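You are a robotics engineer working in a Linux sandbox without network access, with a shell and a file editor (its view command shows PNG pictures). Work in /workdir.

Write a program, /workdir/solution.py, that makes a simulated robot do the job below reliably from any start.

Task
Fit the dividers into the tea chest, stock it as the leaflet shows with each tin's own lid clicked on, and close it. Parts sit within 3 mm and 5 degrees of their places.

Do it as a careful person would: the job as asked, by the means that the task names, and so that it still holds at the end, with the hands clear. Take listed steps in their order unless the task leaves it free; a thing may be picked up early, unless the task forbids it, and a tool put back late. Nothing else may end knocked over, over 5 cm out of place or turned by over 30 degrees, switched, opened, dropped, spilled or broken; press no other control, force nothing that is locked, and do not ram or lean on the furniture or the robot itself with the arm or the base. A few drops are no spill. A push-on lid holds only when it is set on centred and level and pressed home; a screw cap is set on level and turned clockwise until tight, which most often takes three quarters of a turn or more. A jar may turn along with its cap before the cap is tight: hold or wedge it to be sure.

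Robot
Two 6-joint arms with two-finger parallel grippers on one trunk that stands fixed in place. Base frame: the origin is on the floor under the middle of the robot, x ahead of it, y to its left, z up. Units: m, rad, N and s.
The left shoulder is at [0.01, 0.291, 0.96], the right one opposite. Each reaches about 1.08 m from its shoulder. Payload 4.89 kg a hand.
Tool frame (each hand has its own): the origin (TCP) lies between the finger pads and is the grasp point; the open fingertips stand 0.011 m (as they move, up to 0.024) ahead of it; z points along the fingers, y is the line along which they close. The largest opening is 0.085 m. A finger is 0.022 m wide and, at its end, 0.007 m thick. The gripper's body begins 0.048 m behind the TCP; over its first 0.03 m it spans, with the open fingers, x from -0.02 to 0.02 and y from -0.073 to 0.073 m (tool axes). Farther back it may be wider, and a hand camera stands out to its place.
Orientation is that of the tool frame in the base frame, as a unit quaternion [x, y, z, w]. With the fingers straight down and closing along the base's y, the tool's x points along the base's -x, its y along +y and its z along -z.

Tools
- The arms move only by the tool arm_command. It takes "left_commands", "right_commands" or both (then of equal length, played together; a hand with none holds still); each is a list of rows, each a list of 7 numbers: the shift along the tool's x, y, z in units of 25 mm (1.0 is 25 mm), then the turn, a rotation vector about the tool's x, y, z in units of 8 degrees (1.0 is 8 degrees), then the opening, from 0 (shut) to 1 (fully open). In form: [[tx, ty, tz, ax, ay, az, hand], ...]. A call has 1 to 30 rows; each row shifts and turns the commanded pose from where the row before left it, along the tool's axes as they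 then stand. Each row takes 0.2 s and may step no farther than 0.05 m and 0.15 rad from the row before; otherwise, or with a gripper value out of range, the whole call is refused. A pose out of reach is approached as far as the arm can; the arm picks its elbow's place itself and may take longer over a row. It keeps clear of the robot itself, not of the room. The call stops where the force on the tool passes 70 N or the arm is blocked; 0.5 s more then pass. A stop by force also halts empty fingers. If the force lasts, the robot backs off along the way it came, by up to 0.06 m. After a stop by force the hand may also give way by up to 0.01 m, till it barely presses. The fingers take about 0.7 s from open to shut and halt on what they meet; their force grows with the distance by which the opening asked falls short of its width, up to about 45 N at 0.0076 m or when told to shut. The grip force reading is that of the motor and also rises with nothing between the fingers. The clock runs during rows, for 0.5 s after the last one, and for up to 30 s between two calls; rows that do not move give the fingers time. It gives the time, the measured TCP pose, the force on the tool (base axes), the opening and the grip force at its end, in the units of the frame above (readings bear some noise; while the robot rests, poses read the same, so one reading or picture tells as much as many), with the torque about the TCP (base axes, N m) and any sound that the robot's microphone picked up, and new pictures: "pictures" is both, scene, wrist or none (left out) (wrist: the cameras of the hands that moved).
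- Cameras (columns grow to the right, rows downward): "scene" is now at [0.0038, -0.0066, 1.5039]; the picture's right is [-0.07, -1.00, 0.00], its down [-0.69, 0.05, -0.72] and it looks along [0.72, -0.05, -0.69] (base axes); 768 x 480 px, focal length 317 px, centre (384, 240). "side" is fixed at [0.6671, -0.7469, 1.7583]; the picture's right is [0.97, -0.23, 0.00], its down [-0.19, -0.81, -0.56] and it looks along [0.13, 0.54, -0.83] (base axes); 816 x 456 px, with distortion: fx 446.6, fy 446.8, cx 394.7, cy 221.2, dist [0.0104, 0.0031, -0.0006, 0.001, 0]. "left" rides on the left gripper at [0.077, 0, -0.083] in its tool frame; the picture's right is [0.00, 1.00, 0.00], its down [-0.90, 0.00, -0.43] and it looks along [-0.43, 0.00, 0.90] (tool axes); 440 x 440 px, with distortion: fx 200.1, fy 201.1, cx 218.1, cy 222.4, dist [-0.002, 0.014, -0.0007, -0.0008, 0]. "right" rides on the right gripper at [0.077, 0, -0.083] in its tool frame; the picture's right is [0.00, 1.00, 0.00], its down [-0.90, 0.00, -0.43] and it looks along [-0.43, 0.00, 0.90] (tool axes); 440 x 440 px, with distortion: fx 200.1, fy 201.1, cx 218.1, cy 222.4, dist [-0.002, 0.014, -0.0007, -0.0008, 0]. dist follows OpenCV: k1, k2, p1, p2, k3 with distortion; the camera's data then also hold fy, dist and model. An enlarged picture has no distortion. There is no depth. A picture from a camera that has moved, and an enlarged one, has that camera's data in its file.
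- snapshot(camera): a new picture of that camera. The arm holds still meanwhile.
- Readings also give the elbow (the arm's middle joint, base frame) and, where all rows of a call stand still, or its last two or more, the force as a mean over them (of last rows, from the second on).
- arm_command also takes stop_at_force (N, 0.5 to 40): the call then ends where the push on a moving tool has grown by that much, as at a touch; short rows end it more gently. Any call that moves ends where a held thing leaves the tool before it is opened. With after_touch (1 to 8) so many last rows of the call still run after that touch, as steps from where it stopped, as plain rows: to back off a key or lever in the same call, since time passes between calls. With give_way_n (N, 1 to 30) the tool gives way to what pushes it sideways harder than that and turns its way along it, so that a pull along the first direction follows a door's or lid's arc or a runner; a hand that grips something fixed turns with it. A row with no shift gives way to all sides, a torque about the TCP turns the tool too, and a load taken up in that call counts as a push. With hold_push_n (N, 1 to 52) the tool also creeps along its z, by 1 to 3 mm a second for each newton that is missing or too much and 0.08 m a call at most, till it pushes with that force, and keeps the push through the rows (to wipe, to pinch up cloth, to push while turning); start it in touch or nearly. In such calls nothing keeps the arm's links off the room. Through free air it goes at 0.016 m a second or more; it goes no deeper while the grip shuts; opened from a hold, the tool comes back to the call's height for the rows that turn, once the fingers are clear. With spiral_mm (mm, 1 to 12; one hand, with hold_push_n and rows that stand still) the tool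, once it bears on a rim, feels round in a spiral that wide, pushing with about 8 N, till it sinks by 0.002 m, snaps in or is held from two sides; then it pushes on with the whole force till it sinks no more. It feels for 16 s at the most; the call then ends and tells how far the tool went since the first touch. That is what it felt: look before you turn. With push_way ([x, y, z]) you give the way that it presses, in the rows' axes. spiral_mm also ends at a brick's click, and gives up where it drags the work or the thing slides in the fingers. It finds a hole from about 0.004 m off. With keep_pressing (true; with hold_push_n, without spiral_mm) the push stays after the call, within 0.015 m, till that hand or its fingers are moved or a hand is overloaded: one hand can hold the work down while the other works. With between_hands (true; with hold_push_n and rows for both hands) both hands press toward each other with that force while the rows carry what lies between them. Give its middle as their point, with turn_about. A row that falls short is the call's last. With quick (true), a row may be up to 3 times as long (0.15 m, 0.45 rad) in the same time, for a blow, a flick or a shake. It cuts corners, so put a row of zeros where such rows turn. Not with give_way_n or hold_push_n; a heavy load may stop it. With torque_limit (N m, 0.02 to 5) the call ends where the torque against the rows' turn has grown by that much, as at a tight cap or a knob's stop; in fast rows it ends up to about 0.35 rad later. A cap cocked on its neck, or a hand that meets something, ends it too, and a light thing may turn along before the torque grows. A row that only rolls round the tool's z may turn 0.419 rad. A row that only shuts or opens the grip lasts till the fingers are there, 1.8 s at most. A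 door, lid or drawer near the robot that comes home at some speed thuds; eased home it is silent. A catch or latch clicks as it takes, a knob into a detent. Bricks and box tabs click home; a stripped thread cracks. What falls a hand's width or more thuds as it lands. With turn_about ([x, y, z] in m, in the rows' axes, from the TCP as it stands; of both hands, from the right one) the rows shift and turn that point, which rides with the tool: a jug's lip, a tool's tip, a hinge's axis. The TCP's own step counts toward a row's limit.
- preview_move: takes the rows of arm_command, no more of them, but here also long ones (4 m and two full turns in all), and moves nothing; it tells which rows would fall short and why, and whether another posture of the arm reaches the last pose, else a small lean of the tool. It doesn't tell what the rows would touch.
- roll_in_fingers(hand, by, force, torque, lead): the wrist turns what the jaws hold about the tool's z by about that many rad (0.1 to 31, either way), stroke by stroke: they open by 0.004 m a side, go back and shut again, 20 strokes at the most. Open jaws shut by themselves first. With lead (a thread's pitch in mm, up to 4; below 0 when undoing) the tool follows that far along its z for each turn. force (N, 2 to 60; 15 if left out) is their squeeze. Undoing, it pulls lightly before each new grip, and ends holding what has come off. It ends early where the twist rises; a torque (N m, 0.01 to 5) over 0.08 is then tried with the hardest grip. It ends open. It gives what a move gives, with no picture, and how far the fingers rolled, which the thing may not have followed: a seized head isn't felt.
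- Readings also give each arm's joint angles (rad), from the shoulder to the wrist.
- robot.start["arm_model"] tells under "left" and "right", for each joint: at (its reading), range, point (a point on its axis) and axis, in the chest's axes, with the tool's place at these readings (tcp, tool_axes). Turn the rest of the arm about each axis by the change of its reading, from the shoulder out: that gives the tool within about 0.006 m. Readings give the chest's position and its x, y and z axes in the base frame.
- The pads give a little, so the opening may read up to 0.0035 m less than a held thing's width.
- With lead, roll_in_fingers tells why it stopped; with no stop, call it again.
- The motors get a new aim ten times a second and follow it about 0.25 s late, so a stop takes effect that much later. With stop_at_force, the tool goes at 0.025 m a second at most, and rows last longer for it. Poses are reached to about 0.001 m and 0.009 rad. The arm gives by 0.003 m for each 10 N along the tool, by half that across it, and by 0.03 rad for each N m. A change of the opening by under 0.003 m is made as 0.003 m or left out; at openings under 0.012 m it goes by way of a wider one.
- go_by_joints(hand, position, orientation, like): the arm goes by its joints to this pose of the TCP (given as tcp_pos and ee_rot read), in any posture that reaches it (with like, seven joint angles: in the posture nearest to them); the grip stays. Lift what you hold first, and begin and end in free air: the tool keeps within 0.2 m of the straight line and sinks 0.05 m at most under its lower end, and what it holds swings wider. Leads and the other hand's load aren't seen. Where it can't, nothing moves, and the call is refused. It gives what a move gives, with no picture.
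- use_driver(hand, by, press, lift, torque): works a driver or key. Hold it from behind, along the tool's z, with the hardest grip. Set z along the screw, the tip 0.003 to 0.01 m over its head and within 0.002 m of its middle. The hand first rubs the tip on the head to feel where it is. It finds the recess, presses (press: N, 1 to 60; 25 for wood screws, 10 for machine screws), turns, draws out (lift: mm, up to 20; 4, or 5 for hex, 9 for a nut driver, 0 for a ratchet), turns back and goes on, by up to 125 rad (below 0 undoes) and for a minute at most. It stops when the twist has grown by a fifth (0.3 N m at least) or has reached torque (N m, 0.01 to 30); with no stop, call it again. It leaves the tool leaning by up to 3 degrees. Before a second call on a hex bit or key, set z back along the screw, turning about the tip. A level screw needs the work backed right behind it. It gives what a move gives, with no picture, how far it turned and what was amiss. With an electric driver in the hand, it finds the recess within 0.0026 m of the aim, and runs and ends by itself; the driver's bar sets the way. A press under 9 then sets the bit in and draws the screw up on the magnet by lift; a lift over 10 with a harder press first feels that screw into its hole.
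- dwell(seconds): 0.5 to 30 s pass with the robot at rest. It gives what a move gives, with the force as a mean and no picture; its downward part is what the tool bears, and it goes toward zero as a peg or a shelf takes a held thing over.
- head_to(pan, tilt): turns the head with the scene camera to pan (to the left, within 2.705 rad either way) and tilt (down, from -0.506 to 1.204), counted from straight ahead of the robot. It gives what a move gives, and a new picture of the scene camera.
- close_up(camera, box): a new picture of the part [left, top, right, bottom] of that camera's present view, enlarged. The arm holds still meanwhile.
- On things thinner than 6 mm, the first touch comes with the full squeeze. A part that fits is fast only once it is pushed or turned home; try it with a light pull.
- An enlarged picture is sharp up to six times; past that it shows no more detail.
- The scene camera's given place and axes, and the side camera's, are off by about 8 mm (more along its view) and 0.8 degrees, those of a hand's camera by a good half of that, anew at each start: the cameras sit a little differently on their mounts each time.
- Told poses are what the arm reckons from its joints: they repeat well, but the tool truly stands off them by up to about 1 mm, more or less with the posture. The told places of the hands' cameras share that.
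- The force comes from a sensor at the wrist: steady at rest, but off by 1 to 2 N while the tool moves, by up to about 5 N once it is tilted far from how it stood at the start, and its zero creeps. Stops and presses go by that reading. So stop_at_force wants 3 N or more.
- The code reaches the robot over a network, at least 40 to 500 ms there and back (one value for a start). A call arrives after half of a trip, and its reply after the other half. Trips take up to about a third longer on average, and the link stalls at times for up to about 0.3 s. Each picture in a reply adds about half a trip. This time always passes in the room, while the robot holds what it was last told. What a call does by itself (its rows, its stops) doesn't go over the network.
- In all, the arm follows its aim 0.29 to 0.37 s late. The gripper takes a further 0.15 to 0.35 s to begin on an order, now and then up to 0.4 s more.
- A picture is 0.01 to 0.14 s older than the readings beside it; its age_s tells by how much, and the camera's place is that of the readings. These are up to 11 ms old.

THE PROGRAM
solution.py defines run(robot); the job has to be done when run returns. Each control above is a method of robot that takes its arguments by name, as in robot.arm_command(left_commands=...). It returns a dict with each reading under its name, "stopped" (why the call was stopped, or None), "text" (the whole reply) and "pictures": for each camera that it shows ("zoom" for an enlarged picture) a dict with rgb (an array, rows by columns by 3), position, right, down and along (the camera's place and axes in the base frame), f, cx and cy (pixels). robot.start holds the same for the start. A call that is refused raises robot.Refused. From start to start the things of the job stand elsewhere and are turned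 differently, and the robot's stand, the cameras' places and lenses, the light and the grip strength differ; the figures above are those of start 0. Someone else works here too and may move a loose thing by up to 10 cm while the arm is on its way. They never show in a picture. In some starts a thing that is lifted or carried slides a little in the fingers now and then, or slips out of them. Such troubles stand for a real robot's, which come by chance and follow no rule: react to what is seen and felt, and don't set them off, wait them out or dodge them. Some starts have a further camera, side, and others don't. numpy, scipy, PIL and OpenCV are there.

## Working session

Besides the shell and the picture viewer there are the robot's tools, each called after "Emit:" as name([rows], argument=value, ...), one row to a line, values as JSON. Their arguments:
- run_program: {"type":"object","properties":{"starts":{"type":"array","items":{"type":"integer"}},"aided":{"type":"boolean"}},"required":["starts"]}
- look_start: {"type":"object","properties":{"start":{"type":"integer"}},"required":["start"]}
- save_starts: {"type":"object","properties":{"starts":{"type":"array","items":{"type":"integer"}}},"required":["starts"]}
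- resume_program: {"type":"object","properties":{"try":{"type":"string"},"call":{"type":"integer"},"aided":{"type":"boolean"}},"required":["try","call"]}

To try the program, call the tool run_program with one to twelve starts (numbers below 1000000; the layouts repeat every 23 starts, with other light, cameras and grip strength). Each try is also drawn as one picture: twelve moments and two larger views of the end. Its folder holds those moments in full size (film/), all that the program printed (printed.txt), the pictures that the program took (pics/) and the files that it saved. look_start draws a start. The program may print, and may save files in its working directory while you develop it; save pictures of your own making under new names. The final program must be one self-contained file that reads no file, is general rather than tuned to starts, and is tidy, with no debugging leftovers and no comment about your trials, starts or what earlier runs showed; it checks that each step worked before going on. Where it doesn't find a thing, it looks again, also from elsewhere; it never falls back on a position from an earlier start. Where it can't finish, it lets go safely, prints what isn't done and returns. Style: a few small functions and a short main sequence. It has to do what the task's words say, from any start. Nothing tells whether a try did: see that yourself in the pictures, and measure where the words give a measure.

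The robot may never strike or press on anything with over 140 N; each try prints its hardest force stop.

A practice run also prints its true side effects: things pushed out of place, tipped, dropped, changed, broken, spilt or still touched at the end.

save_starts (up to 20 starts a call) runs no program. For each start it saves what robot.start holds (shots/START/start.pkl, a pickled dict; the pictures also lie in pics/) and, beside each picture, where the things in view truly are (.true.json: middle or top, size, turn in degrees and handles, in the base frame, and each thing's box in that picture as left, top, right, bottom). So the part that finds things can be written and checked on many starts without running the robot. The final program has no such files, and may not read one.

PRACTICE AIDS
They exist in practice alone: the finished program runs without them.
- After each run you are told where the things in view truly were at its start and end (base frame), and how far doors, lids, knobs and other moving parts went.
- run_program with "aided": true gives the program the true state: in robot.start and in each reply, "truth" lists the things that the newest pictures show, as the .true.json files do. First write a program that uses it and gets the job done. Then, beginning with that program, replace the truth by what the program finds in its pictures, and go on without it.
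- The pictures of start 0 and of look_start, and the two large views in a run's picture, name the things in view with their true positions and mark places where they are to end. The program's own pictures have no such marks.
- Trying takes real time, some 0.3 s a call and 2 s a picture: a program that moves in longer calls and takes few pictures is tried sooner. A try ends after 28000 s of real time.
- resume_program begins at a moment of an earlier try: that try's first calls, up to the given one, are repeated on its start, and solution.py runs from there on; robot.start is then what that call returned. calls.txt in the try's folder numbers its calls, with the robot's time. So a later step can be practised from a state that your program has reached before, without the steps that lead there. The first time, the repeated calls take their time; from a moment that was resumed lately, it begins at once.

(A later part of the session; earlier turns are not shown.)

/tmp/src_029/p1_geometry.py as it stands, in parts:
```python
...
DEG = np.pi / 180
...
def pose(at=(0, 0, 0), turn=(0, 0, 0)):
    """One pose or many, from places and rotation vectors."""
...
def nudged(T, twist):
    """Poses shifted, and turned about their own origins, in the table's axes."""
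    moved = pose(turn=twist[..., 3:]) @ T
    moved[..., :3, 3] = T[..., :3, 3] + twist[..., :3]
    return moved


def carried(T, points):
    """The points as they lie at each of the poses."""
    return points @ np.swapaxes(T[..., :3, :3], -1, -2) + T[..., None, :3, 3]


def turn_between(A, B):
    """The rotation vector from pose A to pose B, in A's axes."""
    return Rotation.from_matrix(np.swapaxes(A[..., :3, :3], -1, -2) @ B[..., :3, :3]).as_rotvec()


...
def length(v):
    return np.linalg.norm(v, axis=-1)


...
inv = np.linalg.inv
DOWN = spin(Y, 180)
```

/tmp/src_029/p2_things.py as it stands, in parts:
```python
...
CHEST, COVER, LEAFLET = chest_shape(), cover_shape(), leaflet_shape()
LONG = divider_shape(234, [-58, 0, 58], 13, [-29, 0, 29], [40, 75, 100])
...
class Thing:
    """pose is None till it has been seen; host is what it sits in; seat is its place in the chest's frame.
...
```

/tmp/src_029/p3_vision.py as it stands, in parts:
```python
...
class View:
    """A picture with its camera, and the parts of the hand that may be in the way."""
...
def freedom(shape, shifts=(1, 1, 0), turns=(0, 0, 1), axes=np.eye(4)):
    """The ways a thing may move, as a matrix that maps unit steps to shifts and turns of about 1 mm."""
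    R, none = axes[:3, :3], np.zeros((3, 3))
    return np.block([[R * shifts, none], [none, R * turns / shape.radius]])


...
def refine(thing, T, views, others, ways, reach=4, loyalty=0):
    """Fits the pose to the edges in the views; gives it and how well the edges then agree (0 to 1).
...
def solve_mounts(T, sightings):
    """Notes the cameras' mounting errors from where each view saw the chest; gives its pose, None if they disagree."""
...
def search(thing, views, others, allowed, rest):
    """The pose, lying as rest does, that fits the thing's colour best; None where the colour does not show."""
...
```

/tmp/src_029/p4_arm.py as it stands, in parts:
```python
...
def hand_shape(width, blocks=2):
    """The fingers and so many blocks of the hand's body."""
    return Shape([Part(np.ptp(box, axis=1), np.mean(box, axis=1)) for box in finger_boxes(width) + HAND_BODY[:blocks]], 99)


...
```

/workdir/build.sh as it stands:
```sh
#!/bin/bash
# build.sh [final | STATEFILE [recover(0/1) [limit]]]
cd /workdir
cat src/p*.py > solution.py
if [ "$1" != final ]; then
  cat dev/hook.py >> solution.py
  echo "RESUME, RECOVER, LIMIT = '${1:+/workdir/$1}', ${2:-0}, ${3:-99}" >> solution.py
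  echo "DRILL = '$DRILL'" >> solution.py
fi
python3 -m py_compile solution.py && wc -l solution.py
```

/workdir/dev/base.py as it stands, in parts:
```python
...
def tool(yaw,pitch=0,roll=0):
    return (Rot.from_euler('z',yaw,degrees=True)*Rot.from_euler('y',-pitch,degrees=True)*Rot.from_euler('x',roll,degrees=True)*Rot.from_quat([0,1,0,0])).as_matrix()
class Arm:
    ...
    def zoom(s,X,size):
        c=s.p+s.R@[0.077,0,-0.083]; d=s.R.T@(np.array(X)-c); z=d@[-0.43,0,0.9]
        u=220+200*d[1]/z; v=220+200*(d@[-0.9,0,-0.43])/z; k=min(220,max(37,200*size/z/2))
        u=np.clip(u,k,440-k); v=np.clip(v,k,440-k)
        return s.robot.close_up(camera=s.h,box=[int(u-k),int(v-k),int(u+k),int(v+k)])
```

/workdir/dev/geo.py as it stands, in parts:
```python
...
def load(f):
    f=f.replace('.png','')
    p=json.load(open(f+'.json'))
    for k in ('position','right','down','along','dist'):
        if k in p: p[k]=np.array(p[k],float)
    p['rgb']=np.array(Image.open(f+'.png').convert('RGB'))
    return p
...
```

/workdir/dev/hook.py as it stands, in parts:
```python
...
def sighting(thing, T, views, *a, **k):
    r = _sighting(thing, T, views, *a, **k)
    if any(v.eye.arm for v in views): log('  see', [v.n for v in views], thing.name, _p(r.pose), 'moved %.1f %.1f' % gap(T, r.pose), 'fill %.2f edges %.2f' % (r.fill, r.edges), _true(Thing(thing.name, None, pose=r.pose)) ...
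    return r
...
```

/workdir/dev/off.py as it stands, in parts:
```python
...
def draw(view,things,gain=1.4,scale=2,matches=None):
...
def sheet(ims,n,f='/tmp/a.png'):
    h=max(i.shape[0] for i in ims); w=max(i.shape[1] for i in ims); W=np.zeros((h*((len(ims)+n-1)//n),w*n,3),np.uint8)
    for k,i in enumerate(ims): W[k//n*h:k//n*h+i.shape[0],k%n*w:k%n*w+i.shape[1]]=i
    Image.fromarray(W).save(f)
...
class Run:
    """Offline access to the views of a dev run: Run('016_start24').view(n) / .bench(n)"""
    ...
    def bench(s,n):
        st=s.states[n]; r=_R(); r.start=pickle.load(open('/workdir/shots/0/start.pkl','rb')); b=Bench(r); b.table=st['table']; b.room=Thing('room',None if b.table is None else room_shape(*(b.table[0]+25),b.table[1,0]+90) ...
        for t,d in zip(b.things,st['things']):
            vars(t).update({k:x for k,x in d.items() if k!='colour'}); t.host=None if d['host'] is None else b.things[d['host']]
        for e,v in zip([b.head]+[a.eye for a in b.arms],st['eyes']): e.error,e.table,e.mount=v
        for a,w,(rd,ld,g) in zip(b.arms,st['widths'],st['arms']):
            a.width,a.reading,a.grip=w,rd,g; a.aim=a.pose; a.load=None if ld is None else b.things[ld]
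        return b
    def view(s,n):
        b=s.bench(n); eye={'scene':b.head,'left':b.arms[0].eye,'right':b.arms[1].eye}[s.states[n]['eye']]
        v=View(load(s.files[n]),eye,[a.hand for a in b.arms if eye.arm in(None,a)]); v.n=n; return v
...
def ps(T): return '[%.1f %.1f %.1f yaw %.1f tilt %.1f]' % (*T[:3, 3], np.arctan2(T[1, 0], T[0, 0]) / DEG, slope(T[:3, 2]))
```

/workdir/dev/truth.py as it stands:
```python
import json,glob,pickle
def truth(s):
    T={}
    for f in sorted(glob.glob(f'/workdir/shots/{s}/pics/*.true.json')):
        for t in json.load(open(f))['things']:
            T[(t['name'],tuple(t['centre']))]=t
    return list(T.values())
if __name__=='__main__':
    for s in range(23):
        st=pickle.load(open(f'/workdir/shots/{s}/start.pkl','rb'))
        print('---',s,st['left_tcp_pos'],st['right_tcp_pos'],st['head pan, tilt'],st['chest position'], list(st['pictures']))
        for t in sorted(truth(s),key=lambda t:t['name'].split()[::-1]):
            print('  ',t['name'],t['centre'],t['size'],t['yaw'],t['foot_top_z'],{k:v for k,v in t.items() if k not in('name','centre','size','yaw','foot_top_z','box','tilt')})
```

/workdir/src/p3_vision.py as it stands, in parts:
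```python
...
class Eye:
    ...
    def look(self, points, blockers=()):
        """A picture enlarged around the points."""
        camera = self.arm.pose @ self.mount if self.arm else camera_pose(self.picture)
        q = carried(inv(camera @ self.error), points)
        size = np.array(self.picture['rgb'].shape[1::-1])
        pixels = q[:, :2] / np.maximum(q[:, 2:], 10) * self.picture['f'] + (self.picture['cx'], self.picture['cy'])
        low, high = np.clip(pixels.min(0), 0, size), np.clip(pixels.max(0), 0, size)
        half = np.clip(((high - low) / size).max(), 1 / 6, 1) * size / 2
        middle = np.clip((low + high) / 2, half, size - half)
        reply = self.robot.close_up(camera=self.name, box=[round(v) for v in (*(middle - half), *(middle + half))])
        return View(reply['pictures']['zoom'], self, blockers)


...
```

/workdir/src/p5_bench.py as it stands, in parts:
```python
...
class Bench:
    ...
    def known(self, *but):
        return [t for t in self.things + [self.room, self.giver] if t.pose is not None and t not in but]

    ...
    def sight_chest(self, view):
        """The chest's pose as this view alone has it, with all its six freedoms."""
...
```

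View /workdir/runs/033_start151/film.png

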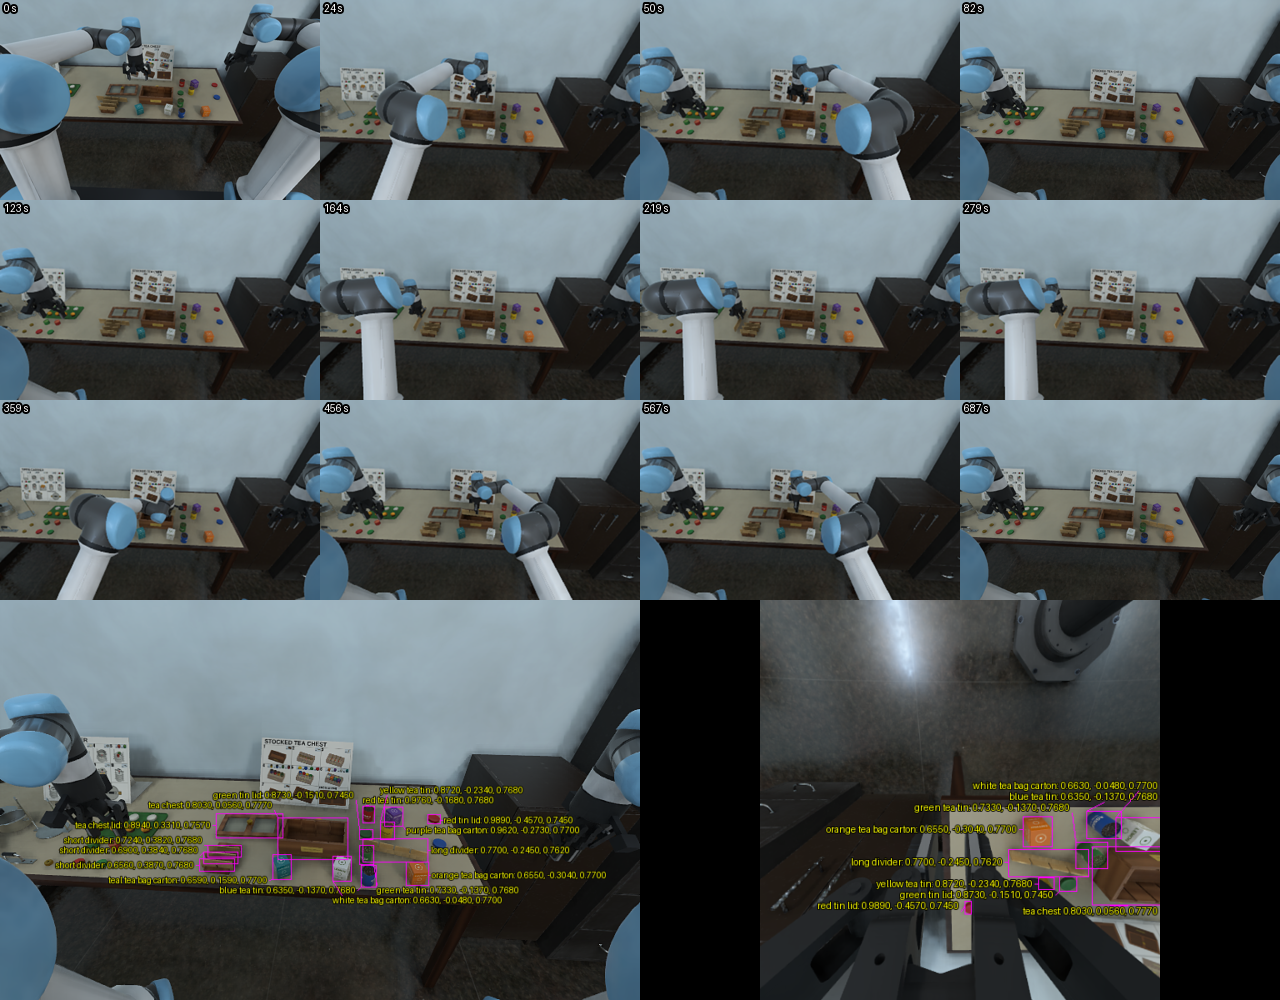

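```bash
cd /workdir && ./build.sh
```

```text
2051 solution.py
```

Emit:
run_program(starts=[151])

```text
start 151: the program ran to its end; ended at 193 s after 75 calls; force stops 0; side effects: none; picture: runs/034_start151/film.png
truly, at the start (base frame, m): tea chest middle [0.801, 0.043, 0.777], turned -93.0 degrees; long divider middle [0.758, 0.38, 0.768], turned -94.0 degrees; short divider middle [0.656, 0.387, 0.768], turned -94.0 degrees; short divider middle [0.69, 0.384, 0.768], turned -94.0 degrees; short divider middle [0.724, 0.382, 0.768], turned -94.0 degrees; red tea tin middle [0.976, -0.168, 0.768], turned 57.0 degrees; green tea tin middle [0.733, -0.137, 0.768], turned -129.0 degrees; blue tea tin middle [0.635, -0.137, 0.768], turned -20.0 degrees; yellow tea tin middle [0.872, -0.234, 0.768], turned 61.0 degrees; teal tea bag carton middle [0.659, 0.159, 0.77], turned -62.0 degrees; white tea bag carton middle [0.663, -0.048, 0.77], turned 162.0 degrees; purple tea bag carton middle [0.962, -0.273, 0.77], turned -59.0 degrees; orange tea bag carton middle [0.655, -0.304, 0.77], turned -82.0 degrees; tea chest lid middle [0.894, 0.331, 0.757], turned -90.0 degrees; red tin lid middle [0.989, -0.457, 0.745], turned -33.0 degrees; green tin lid middle [0.873, -0.151, 0.745], turned -128.0 degrees
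truly, at the end (base frame, m): tea chest middle [0.801, 0.043, 0.777], turned -93.0 degrees; long divider middle [0.802, 0.043, 0.77], turned -93.0 degrees; short divider middle [0.656, 0.387, 0.768], turned -94.0 degrees; short divider middle [0.69, 0.384, 0.768], turned -94.0 degrees; short divider middle [0.724, 0.382, 0.768], turned -94.0 degrees; red tea tin middle [0.976, -0.168, 0.768], turned 57.0 degrees; green tea tin middle [0.733, -0.137, 0.768], turned -129.0 degrees; blue tea tin middle [0.635, -0.137, 0.768], turned -20.0 degrees; yellow tea tin middle [0.872, -0.234, 0.768], turned 61.0 degrees; teal tea bag carton middle [0.659, 0.159, 0.77], turned -62.0 degrees; white tea bag carton middle [0.663, -0.048, 0.77], turned 162.0 degrees; purple tea bag carton middle [0.962, -0.273, 0.77], turned -59.0 degrees; orange tea bag carton middle [0.655, -0.304, 0.77], turned -82.0 degrees; tea chest lid middle [0.894, 0.331, 0.757], turned -90.0 degrees; red tin lid middle [0.989, -0.457, 0.745], turned -33.0 degrees; green tin lid middle [0.873, -0.151, 0.745], turned -128.0 degrees
Stopped: _fault() takes 3 positional arguments but 4 were given. Not in place: tea chest lid, short divider 1, short divider 2, short divider 3, white tea bag carton, orange tea bag carton, teal tea bag carton, purple tea bag carton, red tea tin, yellow tea tin, green tea tin, blue tea tin, red tin lid, yellow tin lid, green tin lid, blue tin lid.
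```

```bash
cd /workdir; W=150 dev/lg 034_start151 18 110 'see .[0-9]+, [0-9]+, [0-9]+.' | cut -c1-150 | head -110
```

```text
32 solve_mounts -> [801.1 43.3 37.0 y86.5] n 13
32 mark_votes -> [0.0, 1.0]
34 survey 
35 survey -> ['yellow tin lid']
35 seek yellow tin lid()
47 mark_votes -> [0.0, -1.68]
47 seek -> [929.7 46.6 5.4 y108.6]
49 fit long divider cpu 42 pics 26
49 survey 
50 survey -> []
50 take long divider[760.3 380.5 28.0 y-94.3]
50 best -> left cost 1.7 t0 open 20 F
53 see [25] long divider [758.4 380.7 28.0 y-94.3] moved 1.9 0.0 fill 0.92 edges 0.72 
53 best -> left cost 0.3 t0 open 20 F
55 feel -> short 0.9 err [-0.5 0.6 0.5] 0.35 F [-0.8, 0.2, 0.2] twist 0.05
56 take -> opening 4.0 force 29.9 grip [0.5 0.0 22.5 y180.0 t180.0]
56 set_down long divider
56 onward -> tool [801.1 43.8 52.5 y86.5] drop 0.0 F
58 see [26] tea chest [802.1 43.4 37.0 y-93.5] moved 1.0 0.0 fill 0.98 edges 0.74 
59 see [27] long divider [800.7 43.4 110.5 y86.5 t0.2] moved 0.0 0.0 fill 0.82 edges 0.80 
59 grip change [-0.1 0. 0.1] turn 0.0 slid 0.2
59 onward -> tool [802.2 43.8 52.6 y86.5] drop 0.0 F
60 hover -> F [-0.7, 0.2, -0.3] twist 0.05
61 feel -> short 0.9 err [-0.5 0.2 -0.7] 0.18 F [-0.5, 0.1, -0.1] twist -0.02
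62 feel -> short 2.2 err [-0.5 0.4 2.1] 0.15 F [-1.3, 0.1, 6.0] twist -0.14
66 see [28] tea chest [801.6 44.8 37.0 y-93.5] moved 1.5 0.0 fill 0.89 edges 0.69 
68 see [29, 30] tea chest [801.7 44.8 37.0 y-93.5] moved 1.5 0.0 fill 0.84 edges 0.63 
68 see [29, 30] tea chest [801.7 44.8 37.0 y86.5] moved 7.7 0.4 fill 0.84 edges 0.62 
68 see [29, 30] tea chest [801.6 44.8 37.0 y86.5] moved 7.7 0.4 fill 0.84 edges 0.63 
68 see [29, 30] tea chest [801.6 44.8 37.0 y86.5] moved 7.9 0.3 fill 0.84 edges 0.63 
68 see [29, 30] tea chest [801.6 44.8 37.0 y86.5] moved 7.9 0.3 fill 0.84 edges 0.62 
71 see [32] tea chest [802.0 44.1 37.0 y-93.6] moved 0.8 0.1 fill 0.90 edges 0.73 
72 see [31, 33] long divider [802.1 44.5 30.0 y86.3 t0.4] moved 1.1 0.4 fill 0.86 edges 0.88 
72 free_hands 
75 END cpu 57 pics 36
```

```bash
cd /workdir && sed -i 's/^def _fault(r, \([a-z_]*\), \([a-z_]*\))/def _fault(r, \1, \2, *_a)/' dev/hook.py; grep -n "def _fault" dev/hook.py; awk '{printf "%s:%s%s ", $1, ($4=="arm_command"?"":$4), ($4=="arm_command"?int($2):"")}' runs/033_start151/calls.txt | sed 's/close_up/C/g' | fold -w 200; echo; ls runs/033_start151/pics | grep png | tr '\n' ' ' | cut -c1-300; python3 - <<'E'
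import glob,json,numpy as np
fs=sorted(glob.glob('/workdir/runs/033_start151/pics/*zoom.json'))
print(len(fs)); print(open(fs[30]).read()[:400])
print(' '.join('%s:%s'%(f.split('/')[-1][:3],(np.array(json.load(open(f))['position'])*1000).round().astype(int).tolist()) for f in fs[24:]).replace(', ',','))
E
```

```text
64:def _fault(r, b, t, *_a):
1:3 2:5 3:head_to 4:C 5:C 6:C 7:24 8:C 9:27 10:C 11:30 12:C 13:33 14:C 15:36 16:C 17:39 18:C 19:44 20:50 21:C 22:53 23:C 24:57 25:C 26:59 27:C 28:63 29:C 30:66 31:C 32:70 33:head_to 34:C 35:C 36:C 37:
93 38:C 39:96 40:C 41:100 42:106 43:C 44:108 45:C 46:111 47:C 48:123 49:C 50:C 51:134 52:138 53:C 54:140 55:144 56:146 57:151 58:C 59:C 60:153 61:157 62:158 63:164 64:C 65:165 66:168 67:170 68:171 69:
173 70:175 71:C 72:177 73:181 74:183 75:189 76:C 77:C 78:191 79:195 80:196 81:202 82:C 83:203 84:206 85:208 86:209 87:211 88:213 89:C 90:215 91:219 92:221 93:227 94:C 95:C 96:229 97:234 98:235 99:241 
100:C 101:243 102:245 103:247 104:248 105:251 106:252 107:C 108:254 109:258 110:260 111:266 112:C 113:C 114:268 115:272 116:273 117:279 118:C 119:281 120:283 121:285 122:286 123:289 124:290 125:C 126:
292 127:296 128:298 129:300 130:302 131:303 132:307 133:C 134:317 135:C 136:319 137:C 138:321 139:C 140:335 141:342 142:343 143:C 144:345 145:348 146:349 147:352 148:358 149:362 150:C 151:365 152:370 
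153:C 154:372 155:376 156:378 157:380 158:382 159:387 160:393 161:C 162:C 163:C 164:C 165:401 166:C 167:403 168:405 169:407 170:408 171:411 172:C 173:414 174:C 175:416 176:C 177:430 178:433 179:C 180:
435 181:439 182:441 183:446 184:C 185:C 186:C 187:C 188:451 189:455 190:457 191:461 192:C 193:463 194:465 195:467 196:469 197:471 198:473 199:C 200:475 201:479 202:481 203:486 204:C 205:C 206:C 207:C 
208:491 209:495 210:497 211:501 212:C 213:503 214:505 215:507 216:509 217:511 218:513 219:C 220:515 221:519 222:521 223:526 224:C 225:C 226:C 227:C 228:531 229:536 230:537 231:542 232:C 233:544 234:54
6 235:548 236:549 237:552 238:553 239:C 240:556 241:559 242:561 243:566 244:C 245:C 246:C 247:C 248:575 249:C 250:577 251:580 252:582 253:583 254:586 255:587 256:C 257:C 258:C 259:592 260:C 261:C 262:
C 263:597 264:601 265:603 266:604 267:606 268:608 269:611 270:C 271:622 272:C 273:625 274:C 275:627 276:C 277:640 278:643 279:C 280:645 281:649 282:651 283:657 284:C 285:C 286:C 287:C 288:662 289:666 
290:668 291:672 292:C 293:674 294:676 295:678 296:680 297:682 298:683 299:686 
000_left.png 000_right.png 000_scene.png 000_side.png 004_scene.png 005_zoom.png 006_zoom.png 007_zoom.png 011_zoom.png 013_zoom.png 016_zoom.png 018_zoom.png 021_zoom.png 023_zoom.png 028_zoom.png 030_zoom.png 033_zoom.png 035_zoom.png 038_zoom.png 040_zoom.png 043_scene.png 044_zoom.png 045_zoom.p
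97
{"position": [0.7962, -0.034, 0.9533], "right": [-0.9976, 0.0692, -0.0018], "down": [0.0617, 0.8999, 0.4316], "along": [0.0315, 0.4305, -0.902], "f": 248.6, "cx": 219.0, "cy": 271.6, "age_s": 0.028}
064:[11,4,1516] 068:[755,305,912] 074:[794,-34,955] 075:[794,-34,955] 082:[715,497,882] 090:[714,498,905] 096:[796,-34,953] 097:[796,-34,953] 103:[714,498,886] 111:[716,498,906] 117:[799,-29,954] 118:[799,-29,954] 124:[739,498,880] 132:[740,498,906] 138:[797,-26,954] 139:[797,-26,954] 145:[740,499,880] 152:[739,499,905] 161:[11,4,1516] 164:[756,621,1085] 166:[768,482,1116] 168:[781,341,1086] 173:[970,516,862] 181:[646,-323,980] 184:[786,-446,1017] 193:[797,-22,957] 194:[797,-22,957] 195:[11,4,1516] 196:[797,-22,957] 199:[748,-325,878] 205:[687,-119,1086] 207:[721,-256,1116] 209:[754,-393,1086] 213:[746,-319,906] 218:[797,-18,955] 219:[797,-18,955] 220:[11,4,1516] 221:[797,-18,955] 227:[749,-320,883] 234:[748,-320,906] 240:[796,-19,955] 241:[796,-19,955] 242:[11,4,1516] 243:[796,-19,955] 248:[749,-321,881] 256:[747,-321,906] 261:[796,-20,956] 262:[796,-20,956] 263:[11,4,1516] 264:[796,-20,956] 270:[748,-321,882] 277:[747,-319,906] 283:[796,-18,956] 284:[796,-18,956] 285:[11,4,1516] 286:[796,-18,956] 288:[747,-330,884] 295:[747,-319,906] 296:[747,-319,906] 297:[11,4,1516] 299:[732,-372,906] 300:[732,-372,906] 301:[11,4,1516] 310:[11,4,1516] 312:[683,-169,1086] 314:[707,-306,1116] 316:[731,-446,1085] 320:[732,-372,906] 325:[796,-20,955] 326:[796,-20,955] 327:[11,4,1516] 328:[796,-20,955] 333:[748,-320,882]
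```

```bash
cd /workdir && cat > /tmp/t.py <<'E'
exec(open('/workdir/dev/off.py').read())
r=Run('034_start151'); b=r.bench(27); D='/workdir/runs/033_start151/pics/%03d_zoom.png'
print([np.r_[e.error[:3,3],turn_between(np.eye(4),e.error)/DEG] for e in [b.head]+[a.eye for a in b.arms]])
ims=[]
for n,side in [(74,0),(96,0),(117,0),(138,0),(193,1),(218,1),(240,1),(325,1)]:
    arm=b.arms[side]; v=View(load(D%n),arm.eye); tool=v.told@inv(arm.eye.mount); v.blockers=[Thing('h',hand_shape(4),pose=tool)]
    d=b.dividers[0]; d.pose=tool@inv(pose((0,0,22.5))@DOWN); d.pose=nudged(d.pose,np.zeros(6))
    fits=[sighting(b.chest,pose((0,dy,0))@b.chest.pose,[v],[d],freedom(CHEST),6) for dy in (0,6,12)]
    s=max(fits,key=lambda s:s.edges)
    v2=View(load(D%(n+1)),arm.eye,v.blockers); sd=sighting(d,d.pose,[v2],[],freedom(LONG,(1,1,1),(0,1,0),tool),5)
    print(n,'tool',ps(tool),'chest',ps(s.pose),round(s.edges,2),'div',ps(sd.pose),round(sd.edges,2),'rel',(inv(s.pose)@sd.pose)[:3,3])
    ims.append(draw(v,[Thing('c',CHEST,'wood',s.pose)],scale=1))
sheet([ims[i] for i in (0,3,4,7)],2)
E
python3 /tmp/t.py
```

```text
[array([ -2.97,  -1.08, -21.03,   0.17,   0.1 ,  -0.45]), array([-1.95, -1.03, -2.18, -0.53, -0.21,  0.12]), array([ 4.8 ,  1.27,  9.25,  0.34, -0.18,  0.22])]
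74 tool [799.8 42.9 132.6 yaw -93.9 tilt 179.8] chest [802.2 43.3 37.0 yaw -93.5 tilt 0.0] 0.74 div [799.4 43.2 110.2 yaw 86.1 tilt 1.4] 0.81 rel [ 0.33 -2.82 73.2 ]
96 tool [801.9 42.7 130.6 yaw -93.9 tilt 179.9] chest [802.5 47.0 37.0 yaw -93.5 tilt 0.0] 0.73 div [801.6 44.0 106.6 yaw 86.1 tilt 0.2] 0.75 rel [ 3.   -0.7  69.57]
117 tool [804.1 47.5 131.6 yaw -94.0 tilt 179.8] chest [802.9 51.0 37.0 yaw -93.5 tilt 0.0] 0.73 div [803.7 48.1 109.6 yaw 86.0 tilt 0.3] 0.8 rel [ 2.82  1.04 72.63]
138 tool [802.6 51.2 131.5 yaw -93.9 tilt 179.8] chest [803.2 54.3 37.0 yaw -93.5 tilt 0.0] 0.74 div [802.3 51.4 110.3 yaw 86.1 tilt 0.7] 0.81 rel [ 2.98 -0.69 73.34]
193 tool [802.2 56.0 133.4 yaw -93.7 tilt 179.9] chest [802.2 57.8 37.0 yaw -93.5 tilt 0.0] 0.69 div [801.4 57.9 111.9 yaw 86.3 tilt 1.7] 0.71 rel [ 0.01 -0.74 74.93]
218 tool [802.7 60.0 131.8 yaw -93.9 tilt 179.7] chest [802.3 57.8 37.0 yaw -93.5 tilt 0.0] 0.67 div [801.7 58.2 113.0 yaw 86.1 tilt 0.2] 0.76 rel [-0.39 -0.69 76.01]
240 tool [801.9 59.1 132.3 yaw -93.9 tilt 179.9] chest [802.1 57.9 37.0 yaw -93.5 tilt 0.0] 0.7 div [801.1 58.4 112.5 yaw 86.1 tilt 0.8] 0.77 rel [-0.43 -1.07 75.51]
325 tool [801.5 58.5 131.8 yaw -93.8 tilt 179.8] chest [802.4 57.6 37.0 yaw -93.5 tilt 0.0] 0.69 div [800.5 56.7 113.9 yaw 86.2 tilt 0.8] 0.74 rel [ 0.92 -1.84 76.9 ]
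```

View /tmp/a.png

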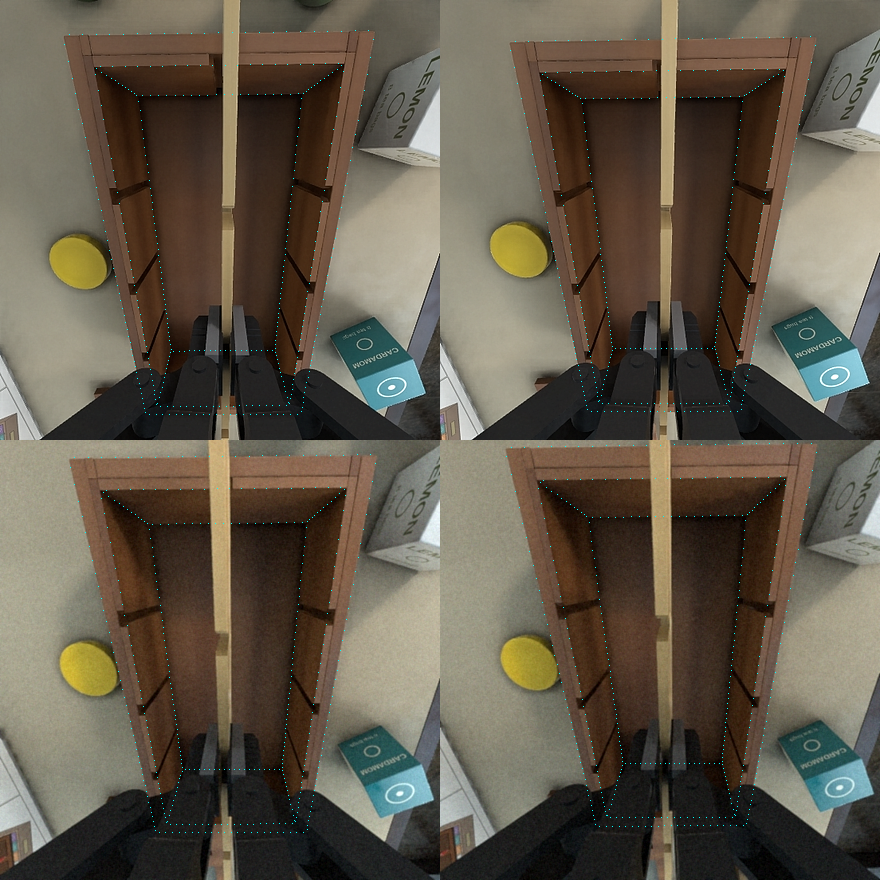

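```bash
cd /workdir && cat > /tmp/t.py <<'E'
exec(open('/workdir/dev/off.py').read())
r=Run('034_start151'); 
for name in ('033','034'):
  fs=sorted(glob.glob(f'/workdir/runs/{name}_start151/pics/*zoom.png'))[2:15]
  for rep in range(3):
    b=r.bench(3); b2=r.bench(20)
    eyes=[b.head]+[a.eye for a in b.arms]
    for e,e2 in zip(eyes,[b2.head]+[a.eye for a in b2.arms]): e.table=e2.table
    views=[]
    for i,f in enumerate(fs):
        eye=eyes[0 if i==0 else 1 if i<7 else 2]; v=View(load(f),eye)
        if i: v.blockers=[Thing('h',hand_shape(85),pose=v.told@inv(eye.mount))]
        views.append(v)
    fits=[(v,*b.sight_chest(v)) for v in views]
    good=[(v,T) for v,T,e in fits if e>.5]
    rel=[inv(v.pose)@T for v,T,e in fits]
    T=solve_mounts(b.chest.pose,good)
    print(name,'edges',np.round([e for *_,e in fits],2))
    if T is None: print('  None'); continue
    print('  ',ps(T),[np.r_[e.error[:3,3],turn_between(np.eye(4),e.error)/DEG] for e in eyes[1:]])
    print('   resid',np.round([length(carried(v.pose@U,CHEST.corners)-carried(T,CHEST.corners)).mean() for v,U in zip(views,rel)],1))
E
python3 /tmp/t.py
```

```text
033 edges [0.74 0.71 0.68 0.67 0.68 0.69 0.65 0.66 0.65 0.68 0.63 0.64 0.62]
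   [801.1 43.2 37.0 yaw 86.1 tilt 0.0] [array([-1.77, -1.12, -2.25, -0.55, -0.35,  0.42]), array([ 5.22,  1.1 ,  9.17,  0.3 , -0.37,  0.5 ])]
   resid [0.4 0.7 0.9 0.6 0.5 0.8 0.7 0.8 0.8 0.7 0.6 0.7 0.8]
033 edges [0.74 0.71 0.68 0.69 0.68 0.69 0.65 0.66 0.65 0.68 0.63 0.64 0.62]
   [801.1 43.2 37.0 yaw 86.1 tilt 0.0] [array([-1.72, -1.06, -2.24, -0.53, -0.36,  0.4 ]), array([ 5.21,  1.1 ,  9.18,  0.3 , -0.37,  0.49])]
   resid [0.4 0.7 0.9 0.7 0.5 0.8 0.7 0.8 0.8 0.7 0.6 0.7 0.8]
033 edges [0.74 0.71 0.68 0.69 0.68 0.69 0.65 0.66 0.65 0.68 0.63 0.64 0.62]
   [801.1 43.2 37.0 yaw 86.1 tilt 0.0] [array([-1.73, -1.08, -2.25, -0.54, -0.36,  0.42]), array([ 5.22,  1.1 ,  9.18,  0.3 , -0.37,  0.5 ])]
   resid [0.4 0.7 0.8 0.6 0.5 0.8 0.7 0.8 0.8 0.7 0.6 0.7 0.8]
034 edges [0.74 0.71 0.67 0.66 0.67 0.68 0.65 0.66 0.65 0.69 0.64 0.63 0.63]
   [801.1 43.3 37.0 yaw 86.5 tilt 0.0] [array([-1.94, -1.02, -2.18, -0.53, -0.21,  0.12]), array([ 4.8 ,  1.27,  9.26,  0.34, -0.18,  0.22])]
   resid [0.3 0.6 0.8 0.6 0.5 0.8 0.7 0.8 0.8 0.7 0.5 0.8 0.7]
034 edges [0.74 0.71 0.68 0.66 0.67 0.68 0.65 0.66 0.65 0.69 0.64 0.63 0.63]
   [801.1 43.3 37.0 yaw 86.5 tilt 0.0] [array([-1.96, -1.04, -2.19, -0.53, -0.21,  0.12]), array([ 4.8 ,  1.26,  9.25,  0.34, -0.18,  0.22])]
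   resid [0.3 0.6 0.8 0.6 0.5 0.8 0.7 0.8 0.8 0.7 0.5 0.8 0.7]
034 edges [0.74 0.71 0.68 0.66 0.67 0.68 0.65 0.66 0.65 0.69 0.64 0.63 0.63]
   [801.1 43.3 37.0 yaw 86.5 tilt 0.0] [array([-1.95, -1.02, -2.19, -0.53, -0.21,  0.13]), array([ 4.8 ,  1.26,  9.25,  0.34, -0.18,  0.23])]
   resid [0.3 0.6 0.8 0.6 0.5 0.8 0.7 0.8 0.8 0.7 0.5 0.8 0.7]
```

```bash
cd /workdir && cat dev/t_div.py; cat > dev/t_yaw.py <<'E'
exec(open('/workdir/dev/off.py').read())
import re
out=[]
for d in sorted(glob.glob('/workdir/runs/02[789]_*')+glob.glob('/workdir/runs/03[24]_*')):
    L=open(d+'/log.txt').read().split('\n'); r=None; row=[]
    for i,l in enumerate(L):
        if (m:=re.search(r'see \[(\d+)\] (.* divider.*?) \[',l)) and 'grip change' in L[i+1] and 'final True' in L[i+2] and re.search('hover ->',L[i+3]):
            nxt='\n'.join(L[i+4:i+9]); feels=re.findall(r'feel -> short (\S+)',nxt)
            ok='onward' not in nxt and len(feels)>=2
            r=r or Run(d.split('/')[-1]); n=int(m[1]); b=r.bench(n); v=r.view(n); arm=v.eye.arm; b2=r.bench(n+1)
            t=[x for x in b.things if x.name==m[2]][0]; others=b.known(t)
            T0,_=refine(t,t.pose,[v],others,freedom(t.shape,(1,.15,1),(0,1,0),arm.pose),7,6)
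            s0=sighting(t,T0,[v],others,freedom(t.shape,(1,1,1),(0,1,0),arm.pose),3,6)
            s1=sighting(t,s0.pose,[v],others,freedom(t.shape,(0,1,0),(0,0,1),arm.pose),0)
            D=inv(arm.pose)@s1.pose@inv(s0.pose)@arm.pose; yaw=turn_between(np.eye(4),D)[2]/DEG
            row.append('%s%s%+.2f/%+.1f%s'%(arm.side[0],m[2][0].upper(),yaw,D[1,3],'' if ok else '!!'))
            out.append((m[2][0],yaw,D[1,3],ok,s0.edges,s1.edges))
    print(d[-12:],' '.join(row))
pickle.dump(out,open('/tmp/yaw.pkl','wb'))
E
timeout 500 python3 dev/t_yaw.py
```

```text
import glob,re
tot=dict(long=0,short=0); bad=[]
for f in sorted(glob.glob('/workdir/runs/0[12]*/log.txt')):
    if f.split('/')[-2]<'017': continue
    L=open(f).read().splitlines(); cur=None; fin=False
    for i,l in enumerate(L):
        if m:=re.search(r'set_down (long|short) divider',l): cur=m[1]
        elif 'set_down ' in l and 'TROUBLE' not in l: cur=None
        if 'onward ->' in l: fin='final True' in l
        if cur and fin and 'hover ->' in l:
            tot[cur]+=1
            fe=[x for x in L[i+1:i+6] if 'feel ->' in x]
            sh=[float(re.search(r'short (\S+)',x)[1]) for x in fe]
            if len(sh)<2 or sh[0]>2.5 or sh[1]>22: bad.append((f.split('/')[-2],cur,l.split()[0],sh,re.sub(' +',' ',fe[0])[-75:] if fe else ''))
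print(tot)
for b in bad: print(*b)
027_start105 lL+0.32/-0.4!! lL+0.28/-0.4 lS+0.25/-0.2 lS+0.37/-0.4 lS+0.30/-0.1
027_start126 lL-0.35/+0.4 lS-0.38/+0.4 lS-0.41/+0.4 lS-0.44/+0.5
027_start131 lL+0.12/-0.1 lS-0.05/+0.0 lS+0.10/-0.1 lS+0.11/-0.1
/027_start90 lL+0.37/-0.5 lS+0.43/-0.4 lS+0.42/-0.4 lS+0.36/-0.2
028_start100 lL-0.11/+0.1!! lL-0.07/+0.1 lS-0.13/+0.1 lS-0.12/+0.1 lS-0.16/+0.2
028_start113 lL-0.31/+0.4 lS-0.32/+0.3 lS-0.39/+0.4 rS-0.14/+0.1
/028_start89 lL+0.09/-0.1 lS+0.14/-0.1 lS-0.01/+0.0 lS+0.12/-0.1
/028_start91 lL-0.51/+0.6 lS-0.38/+0.4 lS-0.43/+0.4 lS-0.46/+0.4
/028_start92 lL+0.31/-0.4 lS+0.35/-0.3 lS+0.39/-0.4 lS+0.32/-0.3
/028_start93 lL+0.33/-0.3 lS-0.11/+0.1 lS-0.02/+0.0 lS-0.14/+0.1
/028_start94 lL+0.17/-0.4 lS+0.09/-0.1 lS+0.17/-0.2 lS+0.13/-0.1
/028_start95 rL-0.55/+0.5 lS-0.64/+0.3 lS-0.62/+0.6 lS-0.65/+0.7
/028_start96 lL+0.26/-0.3 lS+0.14/-0.1 lS+0.20/-0.1 lS+0.50/-0.2
/028_start97 lL+0.67/-0.9!! lL+0.61/-0.7 lS+0.83/-0.4 lS+1.29/-0.6 lS+0.53/-0.6
/028_start98 lL-0.17/+0.2 lS+0.22/-0.1!! lS+0.10/-0.0 lS-0.13/+0.1 lS+0.03/-0.0
/028_start99 lL+0.20/-0.1 lS+0.09/-0.1 lS+0.15/-0.1 lS+0.03/-0.0
029_start124 lL+0.27/-0.4 lS+0.14/-0.1 lS+0.11/-0.0 lS+0.24/-0.1
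029_start125 lL+0.30/-0.4 lS+0.14/-0.1 lS+0.08/-0.0 lS+0.18/-0.1
029_start127 lL-0.11/+0.1 lS-0.03/+0.0 lS-0.19/+0.1 lS-0.22/+0.2
029_start128 lL-0.66/+0.8 lS-0.45/+0.5 lS-0.35/+0.3 lS-0.53/+0.2
029_start129 lL-0.86/+0.9 lS-0.80/+0.9 lS-0.89/+1.1!! lS-0.79/+0.8 lS-0.10/+0.0
029_start130 lL-0.25/+0.3 lS-0.25/+0.2 lS-0.15/+0.2 lS-0.15/+0.2
029_start132 lL-0.25/+0.2 lS-0.32/+0.3 lS-0.22/+0.2 lS-0.72/+0.7
029_start133 lL+0.40/-0.4 lS+0.29/-0.3 lS+0.41/-0.4!! lS+0.29/-0.3 lS+0.10/-0.0
029_start134 lL-0.19/+0.2 lS-0.13/+0.1 lS-0.08/+0.1 lS-0.37/+0.4
029_start135 lL-0.14/+0.2!! lL+0.01/-0.0!! lL-0.04/+0.0 lL-0.21/+0.2!! lL-0.17/+0.2!! lL-0.20/+0.2 lL-0.30/+0.4 lS-0.05/+0.0 lS-0.15/+0.1 lS-0.06/+0.0
029_start149 lL-0.02/+0.0 lS-0.03/+0.0 lS-0.03/+0.0 lS-0.13/+0.1
029_start154 lL+0.29/-0.3 lS+0.25/-0.2 lS+0.29/-0.2 lS+0.17/-0.2
032_start114 lL+0.08/-0.1 lS+0.12/+0.0 lS+0.03/-0.0 lS+0.09/-0.1
032_start115 lL-0.17/+0.2 lS-0.23/+0.2 lS-0.23/+0.2 lS-0.26/+0.3
032_start116 lL+0.22/-0.2 lS+0.13/-0.0 lS-0.02/+0.0 lS-0.07/+0.0
032_start117 lL+0.32/-0.3 lS+0.12/-0.1 lS+0.26/-0.3 lS+0.28/-0.3
032_start118 lL+0.36/-0.4 lS+0.37/-0.3 lS+0.36/-0.3 lS+0.41/-0.4
032_start119 lL-0.26/+0.3 lS-0.48/+0.2 lS-0.48/+0.2 lS-0.35/+0.2
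032_start120 lL-0.16/+0.1 lS-0.30/+0.1 lS-0.15/+0.1 lS-0.22/+0.1
032_start121 lL+0.30/-0.3 lS+0.55/-0.2 lS+0.48/-0.5 lS+0.41/-0.4
032_start122 lL+0.11/-0.1 lS+0.03/-0.0 lS-0.01/+0.0 lS-0.01/+0.0
032_start123 lL+0.34/-0.4 lS+0.04/-0.0 lS-0.14/+0.1 lS+0.31/-0.1
032_start136 lL-0.59/+0.8!! lL-0.63/+0.8 lS-0.74/+0.8 lS-0.68/+0.7 lS-0.46/+0.2
032_start137 lL-0.83/+1.1 lS-0.74/+0.7 lS-0.76/+0.8 lS-0.86/+1.1
034_start151 lL+0.46/-0.6
```

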